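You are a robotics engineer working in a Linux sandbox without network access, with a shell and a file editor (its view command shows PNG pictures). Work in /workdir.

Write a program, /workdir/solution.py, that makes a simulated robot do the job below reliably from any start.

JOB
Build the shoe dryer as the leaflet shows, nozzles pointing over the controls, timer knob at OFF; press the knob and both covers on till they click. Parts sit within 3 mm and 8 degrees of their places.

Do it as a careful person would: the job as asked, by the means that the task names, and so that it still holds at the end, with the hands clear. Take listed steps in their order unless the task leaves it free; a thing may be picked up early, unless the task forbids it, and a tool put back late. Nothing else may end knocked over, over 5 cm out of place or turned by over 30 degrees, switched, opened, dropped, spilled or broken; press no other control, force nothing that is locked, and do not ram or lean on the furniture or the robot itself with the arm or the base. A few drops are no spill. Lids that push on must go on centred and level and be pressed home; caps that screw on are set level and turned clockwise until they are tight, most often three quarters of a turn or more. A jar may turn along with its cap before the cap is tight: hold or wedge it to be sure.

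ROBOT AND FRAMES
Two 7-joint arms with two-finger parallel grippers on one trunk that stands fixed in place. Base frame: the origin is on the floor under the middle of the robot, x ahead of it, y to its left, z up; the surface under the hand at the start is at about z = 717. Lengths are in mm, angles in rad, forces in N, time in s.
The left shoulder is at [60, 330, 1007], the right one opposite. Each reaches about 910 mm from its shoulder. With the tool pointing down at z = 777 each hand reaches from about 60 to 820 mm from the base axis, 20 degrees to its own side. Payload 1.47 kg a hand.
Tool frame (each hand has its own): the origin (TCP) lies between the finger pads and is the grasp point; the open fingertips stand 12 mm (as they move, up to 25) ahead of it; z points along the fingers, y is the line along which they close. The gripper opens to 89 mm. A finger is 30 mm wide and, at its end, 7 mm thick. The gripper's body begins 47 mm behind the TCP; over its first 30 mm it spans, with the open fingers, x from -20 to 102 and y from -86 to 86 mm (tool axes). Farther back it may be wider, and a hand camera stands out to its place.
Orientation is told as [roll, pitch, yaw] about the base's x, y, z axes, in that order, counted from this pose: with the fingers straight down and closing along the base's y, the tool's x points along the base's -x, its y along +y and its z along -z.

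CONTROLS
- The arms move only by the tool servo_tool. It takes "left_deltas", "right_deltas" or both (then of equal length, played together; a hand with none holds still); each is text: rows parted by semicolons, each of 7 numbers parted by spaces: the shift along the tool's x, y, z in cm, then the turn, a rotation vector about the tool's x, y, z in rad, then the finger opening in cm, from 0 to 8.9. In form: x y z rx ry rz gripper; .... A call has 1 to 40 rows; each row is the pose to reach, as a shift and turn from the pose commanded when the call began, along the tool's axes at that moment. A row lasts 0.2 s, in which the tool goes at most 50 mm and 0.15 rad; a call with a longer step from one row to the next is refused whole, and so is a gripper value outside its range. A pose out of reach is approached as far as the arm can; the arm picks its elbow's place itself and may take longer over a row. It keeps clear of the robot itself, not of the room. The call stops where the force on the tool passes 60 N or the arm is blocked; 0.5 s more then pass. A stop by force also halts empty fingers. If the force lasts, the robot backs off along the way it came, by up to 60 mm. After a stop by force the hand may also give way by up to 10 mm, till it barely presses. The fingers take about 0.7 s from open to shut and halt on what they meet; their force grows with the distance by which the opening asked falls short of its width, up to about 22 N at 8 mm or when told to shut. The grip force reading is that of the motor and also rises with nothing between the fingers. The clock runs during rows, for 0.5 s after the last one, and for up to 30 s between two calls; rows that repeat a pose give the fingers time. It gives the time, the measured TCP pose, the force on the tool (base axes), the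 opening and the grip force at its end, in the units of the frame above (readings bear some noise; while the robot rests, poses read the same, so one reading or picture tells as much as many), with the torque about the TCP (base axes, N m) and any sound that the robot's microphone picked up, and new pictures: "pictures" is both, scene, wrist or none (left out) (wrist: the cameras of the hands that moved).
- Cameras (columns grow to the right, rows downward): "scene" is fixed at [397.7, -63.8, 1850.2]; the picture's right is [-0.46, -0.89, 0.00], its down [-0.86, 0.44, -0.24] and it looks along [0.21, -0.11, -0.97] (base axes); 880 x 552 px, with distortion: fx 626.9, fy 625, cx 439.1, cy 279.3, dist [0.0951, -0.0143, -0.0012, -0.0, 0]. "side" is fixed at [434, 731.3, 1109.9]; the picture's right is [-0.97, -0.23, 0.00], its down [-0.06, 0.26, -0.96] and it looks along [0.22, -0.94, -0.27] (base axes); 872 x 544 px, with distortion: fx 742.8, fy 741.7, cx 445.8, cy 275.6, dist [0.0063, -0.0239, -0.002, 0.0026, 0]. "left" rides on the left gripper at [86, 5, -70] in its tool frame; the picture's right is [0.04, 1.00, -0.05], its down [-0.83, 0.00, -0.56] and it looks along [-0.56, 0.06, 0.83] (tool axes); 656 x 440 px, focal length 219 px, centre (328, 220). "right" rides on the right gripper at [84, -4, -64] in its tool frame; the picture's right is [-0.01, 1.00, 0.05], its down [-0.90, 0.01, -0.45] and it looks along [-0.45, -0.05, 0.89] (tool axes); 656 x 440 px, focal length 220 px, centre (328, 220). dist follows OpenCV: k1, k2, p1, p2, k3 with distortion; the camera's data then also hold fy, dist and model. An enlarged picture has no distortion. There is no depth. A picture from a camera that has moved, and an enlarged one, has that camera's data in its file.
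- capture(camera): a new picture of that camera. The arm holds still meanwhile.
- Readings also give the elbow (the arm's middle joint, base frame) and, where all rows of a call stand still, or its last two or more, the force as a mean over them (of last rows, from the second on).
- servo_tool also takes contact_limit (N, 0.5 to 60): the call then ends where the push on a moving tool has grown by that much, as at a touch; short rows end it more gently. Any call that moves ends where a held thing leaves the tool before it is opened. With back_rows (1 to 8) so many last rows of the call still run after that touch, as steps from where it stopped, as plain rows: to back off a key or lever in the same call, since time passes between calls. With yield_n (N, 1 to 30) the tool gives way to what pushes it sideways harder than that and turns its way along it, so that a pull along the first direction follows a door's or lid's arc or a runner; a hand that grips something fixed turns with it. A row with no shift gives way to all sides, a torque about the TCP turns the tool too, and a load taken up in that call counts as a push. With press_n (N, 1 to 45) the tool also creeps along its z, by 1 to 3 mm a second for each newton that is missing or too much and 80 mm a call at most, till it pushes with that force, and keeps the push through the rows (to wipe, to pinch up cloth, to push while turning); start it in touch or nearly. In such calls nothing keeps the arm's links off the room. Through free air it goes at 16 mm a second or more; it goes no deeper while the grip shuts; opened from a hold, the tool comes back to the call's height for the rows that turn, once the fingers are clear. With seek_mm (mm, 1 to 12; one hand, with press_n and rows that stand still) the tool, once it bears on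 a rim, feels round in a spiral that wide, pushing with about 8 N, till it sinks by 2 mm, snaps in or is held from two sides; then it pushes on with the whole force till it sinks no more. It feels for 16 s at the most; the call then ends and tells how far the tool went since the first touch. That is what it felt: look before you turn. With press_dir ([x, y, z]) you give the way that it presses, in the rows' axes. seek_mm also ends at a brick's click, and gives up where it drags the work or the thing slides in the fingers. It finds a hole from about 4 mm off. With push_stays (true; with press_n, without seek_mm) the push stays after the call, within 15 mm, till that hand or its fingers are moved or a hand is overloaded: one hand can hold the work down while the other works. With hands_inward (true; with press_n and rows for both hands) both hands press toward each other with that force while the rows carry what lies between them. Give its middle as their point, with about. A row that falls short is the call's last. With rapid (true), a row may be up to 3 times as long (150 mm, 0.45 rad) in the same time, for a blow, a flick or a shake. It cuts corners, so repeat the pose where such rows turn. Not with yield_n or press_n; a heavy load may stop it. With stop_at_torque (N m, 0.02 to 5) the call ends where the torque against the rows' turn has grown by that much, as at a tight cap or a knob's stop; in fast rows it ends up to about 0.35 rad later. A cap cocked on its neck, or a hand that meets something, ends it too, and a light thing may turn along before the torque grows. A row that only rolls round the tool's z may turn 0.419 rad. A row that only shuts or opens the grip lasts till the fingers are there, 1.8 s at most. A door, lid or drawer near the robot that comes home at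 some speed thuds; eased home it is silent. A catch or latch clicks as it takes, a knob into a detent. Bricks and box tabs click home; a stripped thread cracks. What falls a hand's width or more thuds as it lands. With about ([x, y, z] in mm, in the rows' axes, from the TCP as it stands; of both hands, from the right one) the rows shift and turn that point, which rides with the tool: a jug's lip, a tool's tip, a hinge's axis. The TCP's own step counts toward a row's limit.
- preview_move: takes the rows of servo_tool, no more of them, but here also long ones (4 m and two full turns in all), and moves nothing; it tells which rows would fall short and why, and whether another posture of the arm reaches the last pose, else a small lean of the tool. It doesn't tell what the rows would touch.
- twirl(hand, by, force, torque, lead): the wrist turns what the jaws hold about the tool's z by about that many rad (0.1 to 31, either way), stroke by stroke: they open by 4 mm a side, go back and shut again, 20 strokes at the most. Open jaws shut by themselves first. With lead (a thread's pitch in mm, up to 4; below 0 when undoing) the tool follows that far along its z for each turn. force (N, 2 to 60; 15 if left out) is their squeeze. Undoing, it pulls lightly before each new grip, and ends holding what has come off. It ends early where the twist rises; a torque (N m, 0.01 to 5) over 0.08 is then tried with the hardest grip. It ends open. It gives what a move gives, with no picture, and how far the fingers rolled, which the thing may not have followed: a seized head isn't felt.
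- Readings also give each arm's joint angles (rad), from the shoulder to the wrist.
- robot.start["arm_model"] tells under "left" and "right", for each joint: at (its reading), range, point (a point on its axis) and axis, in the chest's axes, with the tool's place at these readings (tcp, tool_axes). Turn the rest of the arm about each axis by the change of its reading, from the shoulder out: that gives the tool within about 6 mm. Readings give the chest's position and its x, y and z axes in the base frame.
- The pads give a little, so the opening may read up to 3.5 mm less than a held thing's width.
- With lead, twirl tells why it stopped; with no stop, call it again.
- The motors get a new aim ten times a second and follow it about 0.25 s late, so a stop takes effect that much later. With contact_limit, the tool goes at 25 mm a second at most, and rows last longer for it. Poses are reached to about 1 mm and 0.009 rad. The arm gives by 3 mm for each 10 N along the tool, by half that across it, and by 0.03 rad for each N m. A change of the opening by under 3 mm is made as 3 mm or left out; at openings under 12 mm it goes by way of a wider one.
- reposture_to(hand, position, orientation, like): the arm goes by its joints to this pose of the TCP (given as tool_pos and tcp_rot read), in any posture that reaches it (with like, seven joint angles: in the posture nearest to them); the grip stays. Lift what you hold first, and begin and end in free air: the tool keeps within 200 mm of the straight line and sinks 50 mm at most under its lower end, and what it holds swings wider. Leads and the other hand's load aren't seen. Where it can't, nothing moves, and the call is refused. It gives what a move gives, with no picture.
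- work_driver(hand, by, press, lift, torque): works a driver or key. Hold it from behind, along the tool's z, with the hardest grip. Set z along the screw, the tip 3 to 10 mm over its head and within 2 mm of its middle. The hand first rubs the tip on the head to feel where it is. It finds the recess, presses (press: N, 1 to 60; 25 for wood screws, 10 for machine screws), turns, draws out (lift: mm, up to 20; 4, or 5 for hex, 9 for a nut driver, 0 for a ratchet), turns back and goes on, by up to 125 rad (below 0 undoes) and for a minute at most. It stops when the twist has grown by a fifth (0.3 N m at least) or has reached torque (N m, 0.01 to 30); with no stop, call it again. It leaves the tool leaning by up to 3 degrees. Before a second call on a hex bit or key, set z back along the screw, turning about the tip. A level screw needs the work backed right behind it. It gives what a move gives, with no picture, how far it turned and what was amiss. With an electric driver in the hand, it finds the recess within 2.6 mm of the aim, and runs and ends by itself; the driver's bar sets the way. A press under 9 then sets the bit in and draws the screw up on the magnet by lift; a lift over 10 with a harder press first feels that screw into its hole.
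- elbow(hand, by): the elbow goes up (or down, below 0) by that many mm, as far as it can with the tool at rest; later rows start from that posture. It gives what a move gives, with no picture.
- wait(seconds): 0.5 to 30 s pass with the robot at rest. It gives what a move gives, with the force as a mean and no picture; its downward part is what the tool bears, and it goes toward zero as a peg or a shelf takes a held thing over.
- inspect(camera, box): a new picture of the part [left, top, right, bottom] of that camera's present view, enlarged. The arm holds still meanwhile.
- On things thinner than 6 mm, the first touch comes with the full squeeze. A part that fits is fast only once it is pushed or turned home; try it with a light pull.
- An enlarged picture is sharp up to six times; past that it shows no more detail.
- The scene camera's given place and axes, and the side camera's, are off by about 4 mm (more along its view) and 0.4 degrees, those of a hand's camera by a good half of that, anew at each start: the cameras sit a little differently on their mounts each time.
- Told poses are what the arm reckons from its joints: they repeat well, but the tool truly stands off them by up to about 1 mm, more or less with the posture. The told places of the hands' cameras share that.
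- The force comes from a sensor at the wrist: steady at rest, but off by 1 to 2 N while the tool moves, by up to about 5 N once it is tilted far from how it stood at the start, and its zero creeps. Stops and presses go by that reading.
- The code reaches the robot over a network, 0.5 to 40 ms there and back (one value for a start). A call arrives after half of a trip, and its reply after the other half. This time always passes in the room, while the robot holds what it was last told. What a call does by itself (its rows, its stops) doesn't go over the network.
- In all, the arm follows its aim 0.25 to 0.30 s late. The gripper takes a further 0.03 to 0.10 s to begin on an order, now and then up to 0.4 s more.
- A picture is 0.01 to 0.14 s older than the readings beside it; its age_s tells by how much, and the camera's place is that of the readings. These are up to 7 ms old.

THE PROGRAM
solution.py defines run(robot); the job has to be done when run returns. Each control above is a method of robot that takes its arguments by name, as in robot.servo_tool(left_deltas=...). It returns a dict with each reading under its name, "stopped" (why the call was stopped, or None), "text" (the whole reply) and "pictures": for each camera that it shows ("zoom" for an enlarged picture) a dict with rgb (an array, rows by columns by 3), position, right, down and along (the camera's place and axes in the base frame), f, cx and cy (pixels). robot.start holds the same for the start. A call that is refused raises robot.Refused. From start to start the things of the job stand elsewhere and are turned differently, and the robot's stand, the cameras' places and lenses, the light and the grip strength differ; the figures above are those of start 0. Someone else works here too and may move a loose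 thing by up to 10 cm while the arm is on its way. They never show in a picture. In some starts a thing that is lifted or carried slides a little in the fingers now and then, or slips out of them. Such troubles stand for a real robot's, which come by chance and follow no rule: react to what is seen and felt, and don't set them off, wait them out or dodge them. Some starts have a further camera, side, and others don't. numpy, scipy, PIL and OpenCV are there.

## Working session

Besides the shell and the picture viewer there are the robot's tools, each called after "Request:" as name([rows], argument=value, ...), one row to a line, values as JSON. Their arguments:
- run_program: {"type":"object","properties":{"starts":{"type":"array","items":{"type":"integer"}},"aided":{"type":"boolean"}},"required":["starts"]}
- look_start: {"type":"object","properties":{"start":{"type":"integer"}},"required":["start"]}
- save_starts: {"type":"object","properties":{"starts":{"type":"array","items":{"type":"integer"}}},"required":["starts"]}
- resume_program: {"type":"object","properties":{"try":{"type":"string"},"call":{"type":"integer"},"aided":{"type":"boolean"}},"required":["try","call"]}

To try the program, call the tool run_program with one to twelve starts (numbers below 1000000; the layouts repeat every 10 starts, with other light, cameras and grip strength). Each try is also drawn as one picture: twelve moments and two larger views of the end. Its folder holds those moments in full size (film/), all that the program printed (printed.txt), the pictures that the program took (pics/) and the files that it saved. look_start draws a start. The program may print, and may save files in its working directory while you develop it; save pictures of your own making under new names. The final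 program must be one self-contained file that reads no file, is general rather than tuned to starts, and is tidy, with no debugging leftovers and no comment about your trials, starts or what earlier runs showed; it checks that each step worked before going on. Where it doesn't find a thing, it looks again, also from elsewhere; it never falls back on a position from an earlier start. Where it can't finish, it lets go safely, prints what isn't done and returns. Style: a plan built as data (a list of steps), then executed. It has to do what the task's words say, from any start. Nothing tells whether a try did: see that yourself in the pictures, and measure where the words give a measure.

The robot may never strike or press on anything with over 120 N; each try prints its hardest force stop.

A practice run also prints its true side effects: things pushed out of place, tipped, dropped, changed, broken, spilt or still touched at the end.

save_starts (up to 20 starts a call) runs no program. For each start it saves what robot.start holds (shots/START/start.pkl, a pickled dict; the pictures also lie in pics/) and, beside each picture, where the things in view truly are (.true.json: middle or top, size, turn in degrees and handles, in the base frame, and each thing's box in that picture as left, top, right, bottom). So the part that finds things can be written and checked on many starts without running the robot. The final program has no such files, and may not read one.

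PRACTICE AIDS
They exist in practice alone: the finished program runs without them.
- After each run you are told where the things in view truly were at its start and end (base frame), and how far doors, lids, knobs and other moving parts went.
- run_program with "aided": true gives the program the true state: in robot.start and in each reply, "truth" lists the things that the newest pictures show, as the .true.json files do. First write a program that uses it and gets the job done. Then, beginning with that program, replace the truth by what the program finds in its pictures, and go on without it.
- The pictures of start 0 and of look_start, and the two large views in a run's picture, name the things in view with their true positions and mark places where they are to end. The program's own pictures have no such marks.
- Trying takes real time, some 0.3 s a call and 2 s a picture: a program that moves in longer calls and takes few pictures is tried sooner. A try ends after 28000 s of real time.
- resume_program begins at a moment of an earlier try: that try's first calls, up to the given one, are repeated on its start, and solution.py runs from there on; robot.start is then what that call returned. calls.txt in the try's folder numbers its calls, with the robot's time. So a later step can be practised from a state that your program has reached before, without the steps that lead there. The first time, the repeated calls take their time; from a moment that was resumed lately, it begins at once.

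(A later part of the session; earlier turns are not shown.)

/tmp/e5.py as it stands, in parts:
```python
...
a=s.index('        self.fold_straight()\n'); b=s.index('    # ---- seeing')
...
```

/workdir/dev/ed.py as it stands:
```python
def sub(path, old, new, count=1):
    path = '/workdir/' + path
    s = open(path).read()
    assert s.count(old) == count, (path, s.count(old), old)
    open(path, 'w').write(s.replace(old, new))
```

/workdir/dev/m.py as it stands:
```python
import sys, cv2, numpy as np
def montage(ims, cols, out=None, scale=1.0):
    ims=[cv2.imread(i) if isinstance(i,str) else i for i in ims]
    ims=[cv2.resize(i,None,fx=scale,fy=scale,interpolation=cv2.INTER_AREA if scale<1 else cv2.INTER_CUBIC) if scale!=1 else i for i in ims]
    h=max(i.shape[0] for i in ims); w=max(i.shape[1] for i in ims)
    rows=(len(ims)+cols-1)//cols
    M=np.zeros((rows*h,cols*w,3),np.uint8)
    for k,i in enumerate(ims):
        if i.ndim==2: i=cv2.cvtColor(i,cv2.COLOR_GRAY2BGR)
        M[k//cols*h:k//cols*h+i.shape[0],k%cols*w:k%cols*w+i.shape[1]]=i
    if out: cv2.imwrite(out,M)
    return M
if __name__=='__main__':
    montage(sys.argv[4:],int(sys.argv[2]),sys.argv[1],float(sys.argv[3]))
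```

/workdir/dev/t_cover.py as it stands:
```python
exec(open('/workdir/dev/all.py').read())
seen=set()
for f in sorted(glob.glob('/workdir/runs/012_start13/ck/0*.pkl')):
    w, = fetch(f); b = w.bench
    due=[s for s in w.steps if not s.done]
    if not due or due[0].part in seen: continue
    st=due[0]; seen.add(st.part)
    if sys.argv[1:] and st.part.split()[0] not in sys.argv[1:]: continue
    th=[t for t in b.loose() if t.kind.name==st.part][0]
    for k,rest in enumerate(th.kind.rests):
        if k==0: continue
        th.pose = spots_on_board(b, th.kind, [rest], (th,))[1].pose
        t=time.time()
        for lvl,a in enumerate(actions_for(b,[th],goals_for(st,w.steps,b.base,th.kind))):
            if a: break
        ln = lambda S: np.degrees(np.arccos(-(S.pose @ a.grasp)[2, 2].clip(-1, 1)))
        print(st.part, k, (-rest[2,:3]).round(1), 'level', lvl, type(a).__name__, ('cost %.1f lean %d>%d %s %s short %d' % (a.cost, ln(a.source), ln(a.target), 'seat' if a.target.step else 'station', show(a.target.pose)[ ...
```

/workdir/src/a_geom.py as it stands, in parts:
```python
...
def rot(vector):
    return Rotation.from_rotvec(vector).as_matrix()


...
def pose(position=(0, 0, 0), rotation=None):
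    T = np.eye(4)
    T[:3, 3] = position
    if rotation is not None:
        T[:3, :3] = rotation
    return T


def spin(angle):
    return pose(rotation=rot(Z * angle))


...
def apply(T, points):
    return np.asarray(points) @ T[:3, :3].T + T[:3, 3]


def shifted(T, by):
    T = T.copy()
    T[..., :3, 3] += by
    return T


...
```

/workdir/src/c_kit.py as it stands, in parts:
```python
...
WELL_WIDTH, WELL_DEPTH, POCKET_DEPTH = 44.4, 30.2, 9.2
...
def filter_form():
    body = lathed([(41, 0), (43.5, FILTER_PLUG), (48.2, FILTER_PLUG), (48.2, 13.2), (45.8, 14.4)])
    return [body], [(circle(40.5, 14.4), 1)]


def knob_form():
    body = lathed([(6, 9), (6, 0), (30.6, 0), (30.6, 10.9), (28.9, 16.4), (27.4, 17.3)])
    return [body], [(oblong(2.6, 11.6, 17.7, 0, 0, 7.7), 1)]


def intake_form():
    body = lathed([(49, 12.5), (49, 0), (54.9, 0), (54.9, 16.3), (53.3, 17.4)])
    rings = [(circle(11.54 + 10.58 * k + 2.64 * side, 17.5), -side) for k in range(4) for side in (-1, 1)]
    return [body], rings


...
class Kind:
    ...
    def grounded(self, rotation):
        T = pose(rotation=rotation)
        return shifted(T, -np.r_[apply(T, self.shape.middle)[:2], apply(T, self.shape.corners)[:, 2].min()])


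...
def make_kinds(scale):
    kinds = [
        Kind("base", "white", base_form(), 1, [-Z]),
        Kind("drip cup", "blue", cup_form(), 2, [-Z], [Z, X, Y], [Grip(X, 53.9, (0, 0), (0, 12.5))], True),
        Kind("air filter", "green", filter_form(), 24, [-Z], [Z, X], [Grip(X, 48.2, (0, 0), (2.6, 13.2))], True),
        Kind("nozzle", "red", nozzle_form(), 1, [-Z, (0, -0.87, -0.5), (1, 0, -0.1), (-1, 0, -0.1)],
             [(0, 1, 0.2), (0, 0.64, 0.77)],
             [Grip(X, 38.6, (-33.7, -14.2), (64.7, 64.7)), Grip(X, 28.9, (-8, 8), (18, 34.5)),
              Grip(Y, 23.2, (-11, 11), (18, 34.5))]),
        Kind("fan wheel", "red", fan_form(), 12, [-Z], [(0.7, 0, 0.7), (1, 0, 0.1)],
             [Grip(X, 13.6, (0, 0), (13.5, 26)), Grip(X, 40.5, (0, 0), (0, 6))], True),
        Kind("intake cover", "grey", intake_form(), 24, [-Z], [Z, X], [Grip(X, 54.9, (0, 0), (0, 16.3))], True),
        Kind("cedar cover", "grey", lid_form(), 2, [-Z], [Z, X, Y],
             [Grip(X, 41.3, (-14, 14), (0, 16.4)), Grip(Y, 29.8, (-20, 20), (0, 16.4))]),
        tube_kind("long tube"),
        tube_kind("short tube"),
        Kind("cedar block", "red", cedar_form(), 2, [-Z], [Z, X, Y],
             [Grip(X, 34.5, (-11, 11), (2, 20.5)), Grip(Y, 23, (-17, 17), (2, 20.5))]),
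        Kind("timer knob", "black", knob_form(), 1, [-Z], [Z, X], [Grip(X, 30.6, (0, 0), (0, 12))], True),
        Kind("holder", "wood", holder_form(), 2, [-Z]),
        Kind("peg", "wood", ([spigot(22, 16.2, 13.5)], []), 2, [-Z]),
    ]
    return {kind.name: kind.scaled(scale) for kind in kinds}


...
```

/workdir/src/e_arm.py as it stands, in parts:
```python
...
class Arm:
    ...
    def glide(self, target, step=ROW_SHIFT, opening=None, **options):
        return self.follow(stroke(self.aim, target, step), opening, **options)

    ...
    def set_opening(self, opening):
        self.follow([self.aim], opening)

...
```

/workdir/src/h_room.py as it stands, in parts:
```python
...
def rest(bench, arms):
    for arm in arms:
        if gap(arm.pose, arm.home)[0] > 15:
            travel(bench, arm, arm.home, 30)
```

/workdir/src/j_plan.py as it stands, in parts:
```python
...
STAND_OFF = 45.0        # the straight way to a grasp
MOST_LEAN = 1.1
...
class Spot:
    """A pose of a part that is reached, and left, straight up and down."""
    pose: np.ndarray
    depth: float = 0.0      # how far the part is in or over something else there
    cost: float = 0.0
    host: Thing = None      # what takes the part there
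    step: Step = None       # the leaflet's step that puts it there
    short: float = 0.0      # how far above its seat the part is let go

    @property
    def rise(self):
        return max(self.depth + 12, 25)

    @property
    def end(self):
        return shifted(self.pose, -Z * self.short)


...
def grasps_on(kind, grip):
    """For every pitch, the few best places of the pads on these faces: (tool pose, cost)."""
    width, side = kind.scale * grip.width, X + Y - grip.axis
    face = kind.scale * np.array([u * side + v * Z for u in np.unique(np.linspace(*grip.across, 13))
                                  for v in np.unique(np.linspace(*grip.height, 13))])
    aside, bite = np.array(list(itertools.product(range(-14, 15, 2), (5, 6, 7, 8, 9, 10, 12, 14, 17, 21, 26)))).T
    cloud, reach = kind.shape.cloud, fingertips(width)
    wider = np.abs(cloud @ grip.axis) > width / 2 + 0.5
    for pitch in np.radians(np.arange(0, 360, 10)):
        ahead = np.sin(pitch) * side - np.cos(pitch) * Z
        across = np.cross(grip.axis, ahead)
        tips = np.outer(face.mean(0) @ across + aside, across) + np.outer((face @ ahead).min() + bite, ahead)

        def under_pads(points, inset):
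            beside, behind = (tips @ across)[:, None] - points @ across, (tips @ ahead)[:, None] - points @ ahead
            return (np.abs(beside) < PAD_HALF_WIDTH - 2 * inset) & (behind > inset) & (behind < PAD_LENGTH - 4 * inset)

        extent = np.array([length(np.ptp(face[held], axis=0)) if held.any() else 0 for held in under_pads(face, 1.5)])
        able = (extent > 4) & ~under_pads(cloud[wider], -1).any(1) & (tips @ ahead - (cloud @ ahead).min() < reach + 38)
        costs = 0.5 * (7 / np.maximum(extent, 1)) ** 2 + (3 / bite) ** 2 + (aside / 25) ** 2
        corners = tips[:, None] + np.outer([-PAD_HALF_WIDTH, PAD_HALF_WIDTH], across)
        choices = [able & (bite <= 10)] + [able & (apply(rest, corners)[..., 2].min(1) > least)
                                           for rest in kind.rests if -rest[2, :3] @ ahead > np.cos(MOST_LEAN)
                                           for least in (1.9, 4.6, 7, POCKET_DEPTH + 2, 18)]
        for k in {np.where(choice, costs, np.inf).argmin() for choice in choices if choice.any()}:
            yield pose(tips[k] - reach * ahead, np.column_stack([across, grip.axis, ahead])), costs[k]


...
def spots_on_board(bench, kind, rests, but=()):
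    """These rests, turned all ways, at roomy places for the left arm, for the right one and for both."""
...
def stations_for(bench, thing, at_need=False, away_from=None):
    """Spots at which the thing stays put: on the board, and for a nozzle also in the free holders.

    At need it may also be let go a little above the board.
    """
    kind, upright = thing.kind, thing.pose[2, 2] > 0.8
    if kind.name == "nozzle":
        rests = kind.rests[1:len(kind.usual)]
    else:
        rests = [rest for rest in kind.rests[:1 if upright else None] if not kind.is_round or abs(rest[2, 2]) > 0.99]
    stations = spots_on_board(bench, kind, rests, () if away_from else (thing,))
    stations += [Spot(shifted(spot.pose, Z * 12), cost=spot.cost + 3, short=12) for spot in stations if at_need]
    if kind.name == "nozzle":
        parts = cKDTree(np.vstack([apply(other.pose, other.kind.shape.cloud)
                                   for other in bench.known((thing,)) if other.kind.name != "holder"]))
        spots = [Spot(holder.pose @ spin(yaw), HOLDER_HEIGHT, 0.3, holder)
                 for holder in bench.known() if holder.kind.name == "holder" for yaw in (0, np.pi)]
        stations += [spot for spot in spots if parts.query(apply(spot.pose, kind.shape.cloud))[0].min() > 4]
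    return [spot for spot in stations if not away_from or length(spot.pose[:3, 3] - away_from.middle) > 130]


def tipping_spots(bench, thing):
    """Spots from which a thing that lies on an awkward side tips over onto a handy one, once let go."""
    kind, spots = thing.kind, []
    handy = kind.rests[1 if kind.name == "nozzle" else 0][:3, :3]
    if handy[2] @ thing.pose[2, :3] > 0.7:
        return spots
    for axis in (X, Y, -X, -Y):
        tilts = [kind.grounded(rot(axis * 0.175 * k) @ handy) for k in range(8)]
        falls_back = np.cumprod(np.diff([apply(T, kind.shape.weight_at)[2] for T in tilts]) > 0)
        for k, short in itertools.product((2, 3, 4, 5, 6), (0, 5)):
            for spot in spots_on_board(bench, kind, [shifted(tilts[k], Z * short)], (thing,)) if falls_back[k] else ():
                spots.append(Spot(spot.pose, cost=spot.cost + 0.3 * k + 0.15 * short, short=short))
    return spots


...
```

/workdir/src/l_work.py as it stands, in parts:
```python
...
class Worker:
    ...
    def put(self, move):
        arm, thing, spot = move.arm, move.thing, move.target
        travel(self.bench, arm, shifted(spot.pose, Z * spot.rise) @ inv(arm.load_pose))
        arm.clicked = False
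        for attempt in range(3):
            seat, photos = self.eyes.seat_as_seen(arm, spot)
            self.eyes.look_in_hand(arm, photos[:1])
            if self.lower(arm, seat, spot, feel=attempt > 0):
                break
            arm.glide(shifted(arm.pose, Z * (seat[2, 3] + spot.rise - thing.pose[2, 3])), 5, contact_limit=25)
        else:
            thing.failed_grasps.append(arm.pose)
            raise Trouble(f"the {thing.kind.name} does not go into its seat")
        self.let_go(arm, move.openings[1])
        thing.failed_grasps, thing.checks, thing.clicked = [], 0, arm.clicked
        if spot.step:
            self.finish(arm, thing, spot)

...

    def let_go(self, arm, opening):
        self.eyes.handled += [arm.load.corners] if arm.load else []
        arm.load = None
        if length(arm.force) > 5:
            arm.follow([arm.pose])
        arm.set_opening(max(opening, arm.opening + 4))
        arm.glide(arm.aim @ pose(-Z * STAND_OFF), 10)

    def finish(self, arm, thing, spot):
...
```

```bash
cd /workdir && python3 - <<'E'
exec(open('/workdir/dev/ed.py').read())
sub('src/j_plan.py', '''    short: float = 0.0      # how far above its seat the part is let go
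''', '''    short: float = 0.0      # how far above its seat the part is let go
    fall: np.ndarray = None     # the way that the part is to tip over once it is let go
''')
sub('src/j_plan.py', '''        tilts = [kind.grounded(rot(axis * 0.175 * k) @ handy) for k in range(8)]
        falls_back = np.cumprod(np.diff([apply(T, kind.shape.weight_at)[2] for T in tilts]) > 0)
        for k, short in itertools.product((2, 3, 4, 5, 6), (0, 5)):
            for spot in spots_on_board(bench, kind, [shifted(tilts[k], Z * short)], (thing,)) if falls_back[k] else ():
                spots.append(Spot(spot.pose, cost=spot.cost + 0.3 * k + 0.15 * short, short=short))
''', '''        heights = [apply(kind.grounded(rot(axis * np.radians(k)) @ handy), kind.shape.weight_at)[2] for k in range(90)]
        balance = np.radians(np.cumprod(np.diff(heights) > 0).sum())
        for share in (0.4, 0.54, 0.61, 0.68):
            tilted = rot(axis * share * balance) @ handy
            spots += [Spot(spot.pose, cost=spot.cost + 6 * share, fall=np.cross(Z, spot.pose[:3, :3] @ tilted.T @ axis))
                      for spot in spots_on_board(bench, kind, [kind.grounded(tilted)], (thing,))]
''')
sub('src/j_plan.py', '''    else:
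        rests = [rest for rest in kind.rests[:1 if upright else None] if not kind.is_round or abs(rest[2, 2]) > 0.99]
''', '''    elif upright or kind.name == "fan wheel":
        rests = kind.rests[:1]
    elif kind.is_round:
        rests = kind.rests[:1] + [kind.rests[2] @ spin(angle) for angle in np.arange(8) * np.pi / 4]
    else:
        rests = kind.rests
''')
sub('src/l_work.py', '''        self.let_go(arm, move.openings[1])
        thing.failed_grasps''', '''        self.let_go(arm, move.openings[1], spot.fall)
        thing.failed_grasps''')
sub('src/l_work.py', '''    def let_go(self, arm, opening):
''', '''    def let_go(self, arm, opening, fall=None):
''')
sub('src/l_work.py', '''        arm.set_opening(max(opening, arm.opening + 4))
        arm.glide(arm.aim @ pose(-Z * STAND_OFF), 10)
''', '''        arm.set_opening(max(opening, arm.opening + 4) if fall is None else arm.opening + 6)
        if fall is not None:
            arm.glide(shifted(arm.aim, 20 * fall), 3)
        arm.glide(arm.aim @ pose(-Z * STAND_OFF), 10)
''')
E
python3 dev/t_cover.py
```

```text
cedar block 1 [ 0. -0.  1.] level 0 Move cost 13.5 lean 10>10 station tilt 180.0 short 0 4s
cedar block 2 [ 1. -0. -0.] level 0 Move cost 8.9 lean 10>10 station  tilt 90.0 short 0 1s
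cedar block 3 [ 0.  1. -0.] level 0 Move cost 11.5 lean 10>10 station  tilt 90.0 short 0 2s
fan wheel 1 [ 0.7 -0.   0.7] level 3 Touch  5s
fan wheel 2 [ 1.  -0.   0.1] level 1 Move cost 7.6 lean 7>62 station  tilt 27.6 short 0 3s
air filter 1 [ 0. -0.  1.] level 0 Move cost 12.4 lean 50>40 station  tilt 90.0 short 0 8s
air filter 2 [ 1. -0. -0.] level 0 Move cost 6.2 lean 39>50 seat 9 tilt 0.0 short 0 1s
timer knob 1 [ 0. -0.  1.] level 3 Touch  44s
timer knob 2 [ 1. -0. -0.] level 1 Move cost 7.5 lean 29>22 station  tilt 37.2 short 0 13s
cedar cover 1 [ 0. -0.  1.] level 0 Move cost 9.9 lean 40>50 station  tilt 90.0 short 0 1s
cedar cover 2 [ 1. -0. -0.] level 0 Move cost 4.7 lean 39>50 seat 1 tilt 0.0 short 0 0s
cedar cover 3 [ 0.  1. -0.] level 0 Move cost 8.7 lean 0>0 station  tilt 90.0 short 0 1s
intake cover 1 [ 0. -0.  1.] level 0 Move cost 10.6 lean 50>42 station  tilt 90.0 short 0 6s
intake cover 2 [ 1. -0. -0.] level 0 Move cost 5.4 lean 39>50 seat 9 tilt 0.0 short 0 1s
drip cup 1 [ 0. -0.  1.] level 0 Move cost 12.4 lean 59>33 station  tilt 90.0 short 0 5s
drip cup 2 [ 1. -0. -0.] level 0 Move cost 8.7 lean 0>0 station  tilt 90.0 short 0 2s
drip cup 3 [ 0.  1. -0.] level 0 Move cost 9.4 lean 0>0 station  tilt 90.0 short 0 2s
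short tube 1 [ 1. -0. -0.] level 0 Move cost 4.2 lean 40>50 seat tilt 180.0 short 0 1s
short tube 2 [ 0.  1. -0.] level 0 Move cost 5.4 lean 30>60 seat tilt 180.0 short 0 0s
long tube 1 [ 1. -0. -0.] level 0 Move cost 4.4 lean 30>60 seat tilt 180.0 short 0 1s
long tube 2 [ 0.  1. -0.] level 0 Move cost 4.7 lean 40>49 seat tilt 180.0 short 0 0s
nozzle 1 [ 0.  -0.9 -0.5] level 0 Move cost 7.7 lean 10>50 station 9 tilt 0.0 short 0 1s
nozzle 2 [ 1.  -0.  -0.1] level 1 Move cost 9.7 lean 14>56 station  tilt 63.8 short 0 20s
nozzle 3 [-1.  -0.  -0.1] level 1 Move cost 9.3 lean 14>56 station  tilt 63.8 short 0 19s
nozzle 4 [-0.   0.6  0.8] level 1 Move cost 9.4 lean 59>56 station tilt 103.5 short 0 20s
nozzle 5 [-0.   0.6  0.8] level 1 Move cost 9.4 lean 59>56 station tilt 103.5 short 0 21s
```

```bash
cd /workdir && python3 - <<'E'
exec(open('/workdir/dev/ed.py').read())
sub('src/j_plan.py', '''    elif upright or kind.name == "fan wheel":''', '''    elif upright:''')
sub('src/c_kit.py', '''[(0, 1, 0.2), (0, 0.64, 0.77)]''', '''[(0, 0.64, 0.77)]''')
sub('src/j_plan.py', '''        choices = [able & (bite <= 10)] + [able & (apply(rest, corners)[..., 2].min(1) > least)
                                           for rest in kind.rests if -rest[2, :3] @ ahead > np.cos(MOST_LEAN)
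                                           for least in (1.9, 4.6, 7, POCKET_DEPTH + 2, 18)]
''', '''        heights = [apply(rest, corners)[..., 2].min(1) for rest in kind.rests if -rest[2, :3] @ ahead > np.cos(MOST_LEAN)]
        choices = [able & (bite <= 10), able & np.all(np.array(heights) > 1.9, 0)]
        choices += [able & (height > least) for height in heights for least in (1.9, 4.6, 7, POCKET_DEPTH + 2, 18)]
''')
E
python3 dev/t_cover.py fan timer air drip
```

```text
fan wheel 1 [ 0.7 -0.   0.7] level 0 Move cost 11.8 lean 12>23 station  tilt 96.6 short 0 4s
fan wheel 2 [ 1.  -0.   0.1] level 0 Move cost 11.7 lean 7>7 station  tilt 96.6 short 0 4s
air filter 1 [ 0. -0.  1.] level 0 Move cost 12.4 lean 50>40 station  tilt 90.0 short 0 8s
air filter 2 [ 1. -0. -0.] level 0 Move cost 6.2 lean 39>50 seat 9 tilt 0.0 short 0 1s
timer knob 1 [ 0. -0.  1.] level 3 Touch  46s
timer knob 2 [ 1. -0. -0.] level 1 Move cost 7.5 lean 29>22 station  tilt 37.2 short 0 14s
drip cup 1 [ 0. -0.  1.] level 0 Move cost 12.4 lean 59>33 station  tilt 90.0 short 0 5s
drip cup 2 [ 1. -0. -0.] level 0 Move cost 8.7 lean 0>0 station  tilt 90.0 short 0 2s
drip cup 3 [ 0.  1. -0.] level 0 Move cost 9.4 lean 0>0 station  tilt 90.0 short 0 2s
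```

```bash
cd /workdir && python3 - <<'E'
exec(open('/workdir/dev/ed.py').read())
sub('src/c_kit.py', '''filter_form(), 24, [-Z], [Z, X]''', '''filter_form(), 24, [-Z], [Z, Y]''')
sub('src/c_kit.py', '''[(0.7, 0, 0.7), (1, 0, 0.1)]''', '''[(0, 0.7, 0.7), (0, 1, 0.1)]''')
sub('src/c_kit.py', '''intake_form(), 24, [-Z], [Z, X]''', '''intake_form(), 24, [-Z], [Z, Y]''')
sub('src/c_kit.py', '''knob_form(), 1, [-Z], [Z, X]''', '''knob_form(), 1, [-Z], [Z, Y]''')
E
python3 dev/t_cover.py fan timer air intake
```

```text
fan wheel 1 [0.  0.7 0.7] level 0 Move cost 12.9 lean 18>28 station  tilt 96.6 short 0 13s
fan wheel 2 [0.  1.  0.1] level 0 Move cost 11.9 lean 17>17 station  tilt 96.6 short 0 9s
air filter 1 [ 0. -0.  1.] level 0 Move cost 12.4 lean 50>40 station  tilt 90.0 short 0 11s
air filter 2 [ 0.  1. -0.] level 0 Move cost 9.5 lean 10>10 station  tilt 90.0 short 0 7s
timer knob 1 [ 0. -0.  1.] level 1 Move cost 14.8 lean 29>60 station  tilt 90.0 short 0 30s
timer knob 2 [ 0.  1. -0.] level 1 Move cost 10.7 lean 0>0 station  tilt 90.0 short 0 24s
intake cover 1 [ 0. -0.  1.] level 0 Move cost 10.3 lean 30>60 station  tilt 90.0 short 0 8s
intake cover 2 [ 0.  1. -0.] level 0 Move cost 6.6 lean 42>50 seat 9 tilt 0.0 short 0 1s
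```

```bash
cd /workdir && (nohup timeout 5400 dev/mon.sh > dev/mon.log 2>&1 &) ; sleep 2; cat dev/mon.log
```

```text
06:47:45 321 3662 0.04 20 
```

Request:
run_program(starts=[11,12,15,18,19], aided=true)

```text
start 11: the program ran to its end; ended at 1076 s after 934 calls; force stops 0; side effects: none; picture: runs/016_start11/film.png
truly, at the start (base frame, mm): fan wheel middle [535.0, 204.0, 750.0], turned 112.0 degrees; air filter middle [581.0, 22.0, 744.0], turned -86.0 degrees; cedar block middle [652.0, 138.0, 748.0], turned -78.0 degrees; drip cup middle [564.0, 93.0, 743.0], turned 126.0 degrees; long air tube middle [705.0, 297.0, 804.0], turned 88.0 degrees; toe nozzle middle [645.0, 454.0, 743.0], turned -3.0 degrees; drip cup middle [517.0, 415.0, 743.0], turned 21.0 degrees; long air tube middle [660.0, 271.0, 804.0], turned 107.0 degrees; toe nozzle middle [634.0, 394.0, 774.0], turned -175.0 degrees; drip cup middle [614.0, -232.0, 743.0], turned -69.0 degrees; short air tube middle [762.0, -255.0, 775.0], turned 145.0 degrees; toe nozzle middle [869.0, -221.0, 741.0], turned 72.0 degrees; drip cup middle [661.0, -350.0, 735.0], turned 27.0 degrees; short air tube middle [557.0, -42.0, 775.0], turned -94.0 degrees; toe nozzle middle [715.0, -194.0, 747.0], turned -149.0 degrees; intake cover middle [791.0, 345.0, 746.0], turned 10.0 degrees
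truly, at the end (base frame, mm): fan wheel middle [718.0, 85.0, 765.0], turned 122.0 degrees; air filter middle [718.0, 85.0, 787.0], turned -178.0 degrees; cedar block middle [726.0, 0.0, 784.0], turned -85.0 degrees; drip cup middle [792.0, 56.0, 789.0], turned 95.0 degrees; long air tube middle [781.0, 196.0, 852.0], turned 94.0 degrees; toe nozzle middle [768.0, 124.0, 940.0], turned -85.0 degrees; drip cup middle [787.0, 126.0, 789.0], turned -85.0 degrees; long air tube middle [787.0, 126.0, 852.0], turned 95.0 degrees; toe nozzle middle [774.0, 55.0, 883.0], turned -85.0 degrees; drip cup middle [781.0, 196.0, 789.0], turned -85.0 degrees; short air tube middle [798.0, -14.0, 824.0], turned 95.0 degrees; toe nozzle middle [762.0, 194.0, 940.0], turned -85.0 degrees; drip cup middle [798.0, -14.0, 789.0], turned 95.0 degrees; short air tube middle [793.0, 56.0, 824.0], turned -85.0 degrees; toe nozzle middle [779.0, -16.0, 883.0], turned -85.0 degrees; intake cover middle [718.0, 85.0, 791.0], turned -59.0 degrees
Trying anew: the fingers missed the drip cup.
Trying anew: the part slipped out of the fingers.
The shoe dryer is built.

start 12: the program ran to its end; ended at 1177 s after 874 calls; force stops 0; side effects: none; picture: runs/016_start12/film.png
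truly, at the start (base frame, mm): fan wheel middle [641.0, 69.0, 733.0], turned 104.0 degrees; air filter middle [680.0, -157.0, 728.0], turned -125.0 degrees; cedar block middle [573.0, -134.0, 728.0], turned -123.0 degrees; drip cup middle [660.0, -435.0, 727.0], turned 169.0 degrees; long air tube middle [724.0, 155.0, 785.0], turned 117.0 degrees; toe nozzle middle [758.0, 325.0, 728.0], turned 144.0 degrees; drip cup middle [559.0, 217.0, 727.0], turned -87.0 degrees; long air tube middle [665.0, 157.0, 785.0], turned 100.0 degrees; toe nozzle middle [619.0, 341.0, 725.0], turned -111.0 degrees; drip cup middle [591.0, -231.0, 724.0], turned -3.0 degrees; short air tube middle [902.0, -268.0, 758.0], turned -72.0 degrees; toe nozzle middle [919.0, -433.0, 725.0], turned 15.0 degrees; drip cup middle [638.0, -57.0, 727.0], turned -97.0 degrees; short air tube middle [787.0, -287.0, 758.0], turned 103.0 degrees; toe nozzle middle [714.0, -240.0, 729.0], turned 148.0 degrees; intake cover middle [548.0, 122.0, 729.0], turned -126.0 degrees
truly, at the end (base frame, mm): fan wheel middle [757.0, -39.0, 748.0], turned -20.0 degrees; air filter middle [758.0, -39.0, 769.0], turned 164.0 degrees; cedar block middle [772.0, -120.0, 766.0], turned 100.0 degrees; drip cup middle [843.0, -128.0, 771.0], turned 100.0 degrees; long air tube middle [808.0, 74.0, 833.0], turned 99.0 degrees; toe nozzle middle [758.0, 325.0, 728.0], turned 144.0 degrees; drip cup middle [808.0, 74.0, 771.0], turned 100.0 degrees; long air tube middle [820.0, 7.0, 833.0], turned 100.0 degrees; toe nozzle middle [619.0, 341.0, 725.0], turned -111.0 degrees; drip cup middle [820.0, 7.0, 771.0], turned 100.0 degrees; short air tube middle [902.0, -268.0, 758.0], turned -72.0 degrees; toe nozzle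 middle [919.0, -433.0, 725.0], turned 14.0 degrees; drip cup middle [832.0, -61.0, 771.0], turned 100.0 degrees; short air tube middle [832.0, -61.0, 805.0], turned 100.0 degrees; toe nozzle middle [714.0, -240.0, 729.0], turned 148.0 degrees; intake cover middle [757.0, -39.0, 773.0], turned -102.0 degrees
Trying anew: the drip cup does not look the same twice.
Trying anew: the short tube is not where it was seen.
Trying anew: no short tube can be found and taken.
Trying anew: no short tube can be found and taken.
Trying anew: no short tube can be found and taken.
Trying anew: no short tube can be found and taken.
Trying anew: no short tube can be found and taken.
Trying anew: no short tube can be found and taken.
Trying anew: no short tube can be found and taken.
Trying anew: no short tube can be found and taken.
Trying anew: no short tube can be found and taken.
Trying anew: no short tube can be found and taken.
Not fitted: short tube, nozzle, nozzle, nozzle, nozzle.

start 15: the program ran to its end; ended at 1185 s after 977 calls; force stops 0; side effects: none; picture: runs/016_start15/film.png
truly, at the start (base frame, mm): fan wheel middle [442.0, 501.0, 733.0], turned 98.0 degrees; air filter middle [509.0, 234.0, 731.0], turned 38.0 degrees; cedar block middle [752.0, -252.0, 726.0], turned 31.0 degrees; drip cup middle [634.0, 134.0, 730.0], turned 58.0 degrees; long air tube middle [699.0, 380.0, 790.0], turned -76.0 degrees; toe nozzle middle [727.0, 441.0, 740.0], turned -80.0 degrees; drip cup middle [545.0, 83.0, 730.0], turned -148.0 degrees; long air tube middle [615.0, 365.0, 790.0], turned 100.0 degrees; toe nozzle middle [546.0, 500.0, 732.0], turned -24.0 degrees; drip cup middle [548.0, 12.0, 730.0], turned -155.0 degrees; short air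 tube middle [604.0, -249.0, 762.0], turned 4.0 degrees; toe nozzle middle [902.0, -121.0, 728.0], turned 110.0 degrees; drip cup middle [675.0, -274.0, 722.0], turned 94.0 degrees; short air tube middle [711.0, -169.0, 762.0], turned -61.0 degrees; toe nozzle middle [784.0, -36.0, 735.0], turned 37.0 degrees; intake cover middle [489.0, 401.0, 733.0], turned -159.0 degrees
truly, at the end (base frame, mm): fan wheel middle [710.0, 166.0, 752.0], turned -108.0 degrees; air filter middle [710.0, 166.0, 774.0], turned -18.0 degrees; cedar block middle [725.0, 82.0, 771.0], turned 100.0 degrees; drip cup middle [798.0, 75.0, 776.0], turned -80.0 degrees; long air tube middle [699.0, 380.0, 790.0], turned -76.0 degrees; toe nozzle middle [727.0, 441.0, 740.0], turned -80.0 degrees; drip cup middle [773.0, 213.0, 776.0], turned -81.0 degrees; long air tube middle [615.0, 365.0, 790.0], turned 100.0 degrees; toe nozzle middle [547.0, 500.0, 732.0], turned -24.0 degrees; drip cup middle [786.0, 144.0, 776.0], turned -80.0 degrees; short air tube middle [605.0, -249.0, 762.0], turned 4.0 degrees; toe nozzle middle [902.0, -121.0, 728.0], turned 110.0 degrees; drip cup middle [762.0, 281.0, 776.0], turned -81.0 degrees; short air tube middle [785.0, 144.0, 810.0], turned -80.0 degrees; toe nozzle middle [784.0, -36.0, 735.0], turned 37.0 degrees; intake cover middle [710.0, 166.0, 778.0], turned 143.0 degrees
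Trying anew: the timer knob is not where it was seen.
Trying anew: the short tube is not where it was seen.
Trying anew: the short tube is not where it was seen.
Trying anew: the short tube is not where it was seen.
Trying anew: the short tube is not where it was seen.
Trying anew: the short tube is not where it was seen.
Trying anew: the short tube is not where it was seen.
Trying anew: the short tube is not where it was seen.
Trying anew: the short tube is not where it was seen.
Trying anew: the short tube is not where it was seen.
Trying anew: the short tube is not where it was seen.
Trying anew: row 1 steps farther than a row can; nothing moved.
Not fitted: short tube, long tube, long tube, nozzle, nozzle, nozzle, nozzle.

start 18: the program ran to its end; ended at 1156 s after 893 calls; force stops 0; side effects: shoes knob on the floor; picture: runs/016_start18/film.png
truly, at the start (base frame, mm): fan wheel middle [580.0, 292.0, 732.0], turned -106.0 degrees; air filter middle [645.0, -35.0, 727.0], turned 175.0 degrees; cedar block middle [604.0, -292.0, 731.0], turned -124.0 degrees; drip cup middle [666.0, 374.0, 724.0], turned 147.0 degrees; long air tube middle [756.0, 188.0, 785.0], turned 93.0 degrees; toe nozzle middle [717.0, 274.0, 736.0], turned 48.0 degrees; drip cup middle [530.0, 150.0, 723.0], turned 98.0 degrees; long air tube middle [673.0, 183.0, 785.0], turned 93.0 degrees; toe nozzle middle [667.0, 281.0, 756.0], turned -177.0 degrees; drip cup middle [566.0, -193.0, 726.0], turned -7.0 degrees; short air tube middle [871.0, -388.0, 757.0], turned 43.0 degrees; toe nozzle middle [759.0, -267.0, 734.0], turned 12.0 degrees; drip cup middle [585.0, -382.0, 726.0], turned 26.0 degrees; short air tube middle [861.0, -271.0, 757.0],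 turned -159.0 degrees; toe nozzle middle [701.0, -398.0, 724.0], turned 31.0 degrees; intake cover middle [539.0, -25.0, 725.0], turned -164.0 degrees
truly, at the end (base frame, mm): fan wheel middle [743.0, -22.0, 747.0], turned 126.0 degrees; air filter middle [743.0, -22.0, 769.0], turned 138.0 degrees; cedar block middle [748.0, -106.0, 766.0], turned -87.0 degrees; drip cup middle [610.0, 377.0, 723.0], turned 153.0 degrees; long air tube middle [756.0, 188.0, 785.0], turned 93.0 degrees; toe nozzle middle [717.0, 274.0, 736.0], turned 48.0 degrees; drip cup middle [530.0, 150.0, 723.0], turned 98.0 degrees; long air tube middle [673.0, 183.0, 785.0], turned 93.0 degrees; toe nozzle middle [667.0, 281.0, 756.0], turned -177.0 degrees; drip cup middle [566.0, -192.0, 726.0], turned -7.0 degrees; short air tube middle [872.0, -388.0, 757.0], turned 43.0 degrees; toe nozzle middle [759.0, -267.0, 734.0], turned 12.0 degrees; drip cup middle [585.0, -382.0, 726.0], turned 26.0 degrees; short air tube middle [861.0, -271.0, 757.0], turned -159.0 degrees; toe nozzle middle [702.0, -398.0, 724.0], turned 31.0 degrees; intake cover middle [743.0, -22.0, 773.0], turned -11.0 degrees
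Trying anew: the timer knob cannot be put in place as it lies.
Trying anew: no timer knob can be found and taken.
Trying anew: no timer knob can be found and taken.
Trying anew: no timer knob can be found and taken.
Trying anew: no timer knob can be found and taken.
Trying anew: no timer knob can be found and taken.
Trying anew: no timer knob can be found and taken.
Trying anew: no timer knob can be found and taken.
Trying anew: no timer knob can be found and taken.
Trying anew: the timer knob is not where it was seen.
Trying anew: no timer knob can be found and taken.
Not fitted: timer knob, drip cup, drip cup, drip cup, drip cup, short tube, short tube, long tube, long tube, nozzle, nozzle, nozzle, nozzle.

start 19: the program ran to its end; ended at 1143 s after 832 calls; force stops 0; side effects: none; picture: runs/016_start19/film.png
truly, at the start (base frame, mm): fan wheel middle [594.0, 257.0, 732.0], turned -135.0 degrees; air filter middle [516.0, 156.0, 724.0], turned 139.0 degrees; cedar block middle [851.0, -63.0, 730.0], turned -159.0 degrees; drip cup middle [502.0, 330.0, 726.0], turned -106.0 degrees; long air tube middle [702.0, 373.0, 786.0], turned 101.0 degrees; toe nozzle middle [694.0, 442.0, 732.0], turned -156.0 degrees; drip cup middle [482.0, 503.0, 726.0], turned -138.0 degrees; long air tube middle [619.0, 356.0, 786.0], turned 101.0 degrees; toe nozzle middle [600.0, 454.0, 756.0], turned -169.0 degrees; drip cup middle [537.0, 4.0, 722.0], turned -132.0 degrees; short air tube middle [652.0, -41.0, 757.0], turned -17.0 degrees; toe nozzle middle [831.0, -186.0, 728.0], turned 101.0 degrees; drip cup middle [619.0, -297.0, 717.0], turned 27.0 degrees; short air tube middle [686.0, -226.0, 757.0], turned -166.0 degrees; toe nozzle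 middle [716.0, -106.0, 736.0], turned -16.0 degrees; intake cover middle [631.0, 76.0, 728.0], turned 32.0 degrees
truly, at the end (base frame, mm): fan wheel middle [717.0, 160.0, 747.0], turned 127.0 degrees; air filter middle [717.0, 159.0, 769.0], turned 72.0 degrees; cedar block middle [734.0, 77.0, 766.0], turned -79.0 degrees; drip cup middle [780.0, 208.0, 771.0], turned 101.0 degrees; long air tube middle [766.0, 276.0, 834.0], turned 101.0 degrees; toe nozzle middle [694.0, 441.0, 732.0], turned -156.0 degrees; drip cup middle [793.0, 139.0, 771.0], turned 102.0 degrees; long air tube middle [780.0, 208.0, 834.0], turned -79.0 degrees; toe nozzle middle [600.0, 454.0, 756.0], turned -169.0 degrees; drip cup middle [807.0, 72.0, 771.0], turned -79.0 degrees; short air tube middle [793.0, 139.0, 805.0], turned 101.0 degrees; toe nozzle middle [831.0, -186.0, 728.0], turned 101.0 degrees; drip cup middle [766.0, 276.0, 771.0], turned -79.0 degrees; short air tube middle [686.0, -226.0, 757.0], turned -166.0 degrees; toe nozzle middle [716.0, -106.0, 736.0], turned -16.0 degrees; intake cover middle [717.0, 160.0, 773.0], turned -5.0 degrees
Trying anew: the timer knob cannot be put in place as it lies.
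Trying anew: the drip cup does not look the same twice.
Trying anew: the short tube is not where it was seen.
Trying anew: no short tube can be found and taken.
Trying anew: no short tube can be found and taken.
Trying anew: no short tube can be found and taken.
Trying anew: no short tube can be found and taken.
Trying anew: no short tube can be found and taken.
Trying anew: no short tube can be found and taken.
Trying anew: no short tube can be found and taken.
Trying anew: no short tube can be found and taken.
Trying anew: no short tube can be found and taken.
Trying anew: no short tube can be found and taken.
Not fitted: short tube, nozzle, nozzle, nozzle, nozzle.
```

```bash
cd /workdir && sort -k2 -n dev/mon.log | tail -2; for r in 12 15 19; do echo == $r; tail -1 runs/016_start$r/log.txt | cut -c1-80; grep -E "short tube|==== turn 0" runs/016_start$r/log.txt | grep -vE "==== turn [1-9]|in hand|misfit|review" | cut -c1-190 | head -14; done
```

```text
06:50:45 1497 2486 4.93 20 17 249 16 247 17 247 16 344 16 381 
06:50:15 1849 2134 3.57 20 17 387 16 373 17 383 16 388 16 242 
== 12
1241 ==== turn 28 call 874 done 13 missing []
 126      found short tube False 0 0.75 320.64 [ 624.2 -351.3  723.1] yaw 52.2 tilt 2.7
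 126      found short tube False 0 0.55 303.68 [ 958.2 -149.   714.2] yaw 93.6 tilt 2.1
 126      found short tube False 0 0.54 339.52 [ 624.8 -351.8  721.6] yaw 161.2 tilt 2.2
 134 ==== turn 0 call 103 done 0 missing ['peg', 'peg']
 681 MOVE short tube right cost 6.56 lean 9>10 w 27.68 open [44. 44.] tips [ 0.  -2.3 29.8] from [ 786.7 -287.3  721.2] yaw 103.3 tilt 0.1 to board [604.8   7.1 721.2] yaw -170.1 tilt 0.0 sh
 685   close short tube 0.75 299.52 0.48 [ 0.52 -0.58 -1.37] [ 787.2 -287.8  719.8] yaw 103.2 tilt 0.1 113 TRUE off [ 0.2 -0.8 -1.4] yaw 103.0 tilt 0
 685 MOVE short tube right cost 6.06 lean 10>10 w 27.68 open [44. 44.] tips [ 0.  -2.3 29.8] from [ 787.2 -287.8  719.8] yaw 103.2 tilt 0.1 to board [604.8   7.1 721.2] yaw -170.1 tilt 0.0 s
 710 MOVE short tube right cost 3.57 lean 30>30 w 27.68 open [44. 37.] tips [ 0.   2.1 46.5] from [602.    6.5 719.8] yaw -175.3 tilt 0.0 to seat [831.1 -60.8 767.8] yaw 99.9 tilt 0.0 short 
 713   close short tube 0.78 195.84 0.63 [0.33 0.26 0.37] [602.3   6.8 720.2] yaw -175.3 tilt 0.2 118 TRUE off [ 0.4 -0.1 -1.1] yaw -175.0 tilt 0
 713 MOVE short tube right cost 3.07 lean 29>30 w 27.68 open [44. 37.] tips [ 0.   2.1 46.5] from [602.3   6.8 720.2] yaw -175.3 tilt 0.2 to seat [831.1 -60.8 767.8] yaw 99.9 tilt 0.0 short 
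 740 FITTED short tube False
 748 MOVE short tube right cost 8.34 lean 39>40 w 27.68 open [44. 44.] tips [ 0.  -7.5 53. ] from [ 901.3 -267.9  721.2] yaw 107.9 tilt 0.1 to board [606.6  83.5 721.2] yaw 54.9 tilt 0.0 sho
 752   close short tube 0.47 336.00 0.67 [ 3.16  0.25 -1.19] [ 904.5 -267.6  720. ] yaw 107.9 tilt 1.6 126 TRUE off [ 1.5  0.  -1.3] yaw -72.0 tilt 0
 753 TROUBLE the short tube is not where it was seen
== 15
1197 ==== turn 24 call 977 done 11 missing ['short tube', 'peg', 'peg']
 127      found short tube False 0 0.69 295.36 [ 636.3 -191.7  725.8] yaw 58.6 tilt 5.1
 127      found short tube False 0 0.50 326.40 [ 638.7 -193.9  725.8] yaw 166.4 tilt 5.7
 149 ==== turn 0 call 108 done 0 missing ['peg', 'peg']
 669 MOVE short tube left cost 3.83 lean 30>30 w 28.35 open [44. 37.] tips [ 0.   0.6 68.5] from [ 604.  -248.4  724.3] yaw 3.8 tilt 0.2 to seat [785.2 144.  772. ] yaw 99.9 tilt 0.0 short 0
 674   close short tube 0.47 202.88 0.85 [ 0.52 -0.85 -1.09] [ 604.5 -249.3  723.2] yaw 3.4 tilt 1.8 110 TRUE off [-0.5  1.  -1.2] yaw 4.0 tilt 0
 675      found short tube True 1 0.75 97.60 [ 540.5 -304.1  727.6] yaw 9.9 tilt 90.0
 675      found short tube True 1 0.73 100.80 [ 543.6 -304.8  730.5] yaw -82.0 tilt 90.0
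 675      found short tube True 1 0.61 129.60 [ 675.3 -319.5  733. ] yaw 9.5 tilt 90.8
 675      found short tube True 1 0.56 84.80 [ 536.  -278.   727.6] yaw 9.9 tilt 90.0
 675 TROUBLE the short tube is not where it was seen
 683 MOVE short tube left cost 4.50 lean 40>40 w 22.57 open [39. 32.] tips [-6.1  0.  56.3] from [ 711.1 -169.   724.3] yaw 118.5 tilt 0.2 to seat [785.2 144.  772. ] yaw 99.9 tilt 0.0 short
 688   close short tube 0.74 343.04 0.52 [ 0.68 -0.52 -0.44] [ 711.7 -169.6  723.9] yaw 118.9 tilt 0.1 113 TRUE off [-0.2 -0.5 -0.5] yaw -61.0 tilt 0
 689      found short tube False 1 0.75 343.04 [ 711.7 -169.6  724.3] yaw 118.9 tilt 0.0
 689 MOVE short tube left cost 4.01 lean 40>40 w 22.57 open [39. 32.] tips [-6.1  0.  56.3] from [ 711.7 -169.6  723.9] yaw 118.9 tilt 0.1 to seat [785.2 144.  772. ] yaw 99.9 tilt 0.0 short
== 19
1250 ==== turn 29 call 832 done 13 missing []
 137 ==== turn 0 call 104 done 0 missing ['peg', 'peg']
 728 MOVE short tube left cost 3.10 lean 19>19 w 28.22 open [44. 37.] tips [ 0.   4.1 32.4] from [649.1 -38.9 719.1] yaw 163.0 tilt 0.0 to seat [793.7 139.6 766.6] yaw -79.4 tilt 0.0 short 0
 733   close short tube 0.79 308.16 0.46 [ 2.44 -2.07 -2.5 ] [651.6 -40.9 716.6] yaw 162.2 tilt 0.5 126 TRUE off [-0.7 -0.2 -2.9] yaw -17.0 tilt 0
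 734 MOVE short tube left cost 2.60 lean 19>19 w 28.22 open [44. 37.] tips [ 0.   4.1 32.4] from [651.6 -40.9 716.6] yaw 162.2 tilt 0.5 to seat [793.7 139.6 766.6] yaw -79.4 tilt 0.0 short 0
 765 FITTED short tube False
 774 MOVE short tube right cost 4.41 lean 39>40 w 28.22 open [44. 37.] tips [ 0.   3.  66.7] from [ 680.8 -225.   719.1] yaw 13.3 tilt 0.1 to seat [806.4  71.1 766.6] yaw 100.6 tilt 0.0 shor
 779   close short tube 0.26 346.24 0.91 [ 0.16 -2.62 -0.19] [ 681.  -227.6  718.9] yaw 12.9 tilt 3.0 137 TRUE off [-3.9 -0.  -0.7] yaw -166.0 tilt 0
 780      found short tube False 1 0.65 343.68 [ 686.2 -226.4  719.1] yaw 13.2 tilt 0.3
 781      found short tube True 1 0.63 131.20 [ 770.1 -306.3  740.4] yaw -76.1 tilt 101.8
 781      found short tube True 1 0.60 120.00 [ 773.3 -306.4  737.4] yaw 10.6 tilt 101.8
 781 TROUBLE the short tube is not where it was seen
 802      found short tube True 1 0.59 288.00 [923.8 -58.7 725.5] yaw 69.2 tilt 85.7
 802      found short tube True 0 0.51 288.00 [907.1 -61.2 722.3] yaw 10.6 tilt 90.0
 911 TROUBLE no short tube can be found and taken
```

```bash
cd /workdir && python3 dev/m.py v/a.jpg 1 0.9 runs/016_start12/ov/*survey.jpg runs/016_start19/ov/*survey.jpg && python3 -c "
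import cv2; print(cv2.imread('/workdir/v/a.jpg').shape)"
```

```text
(1268, 1296, 3)
```

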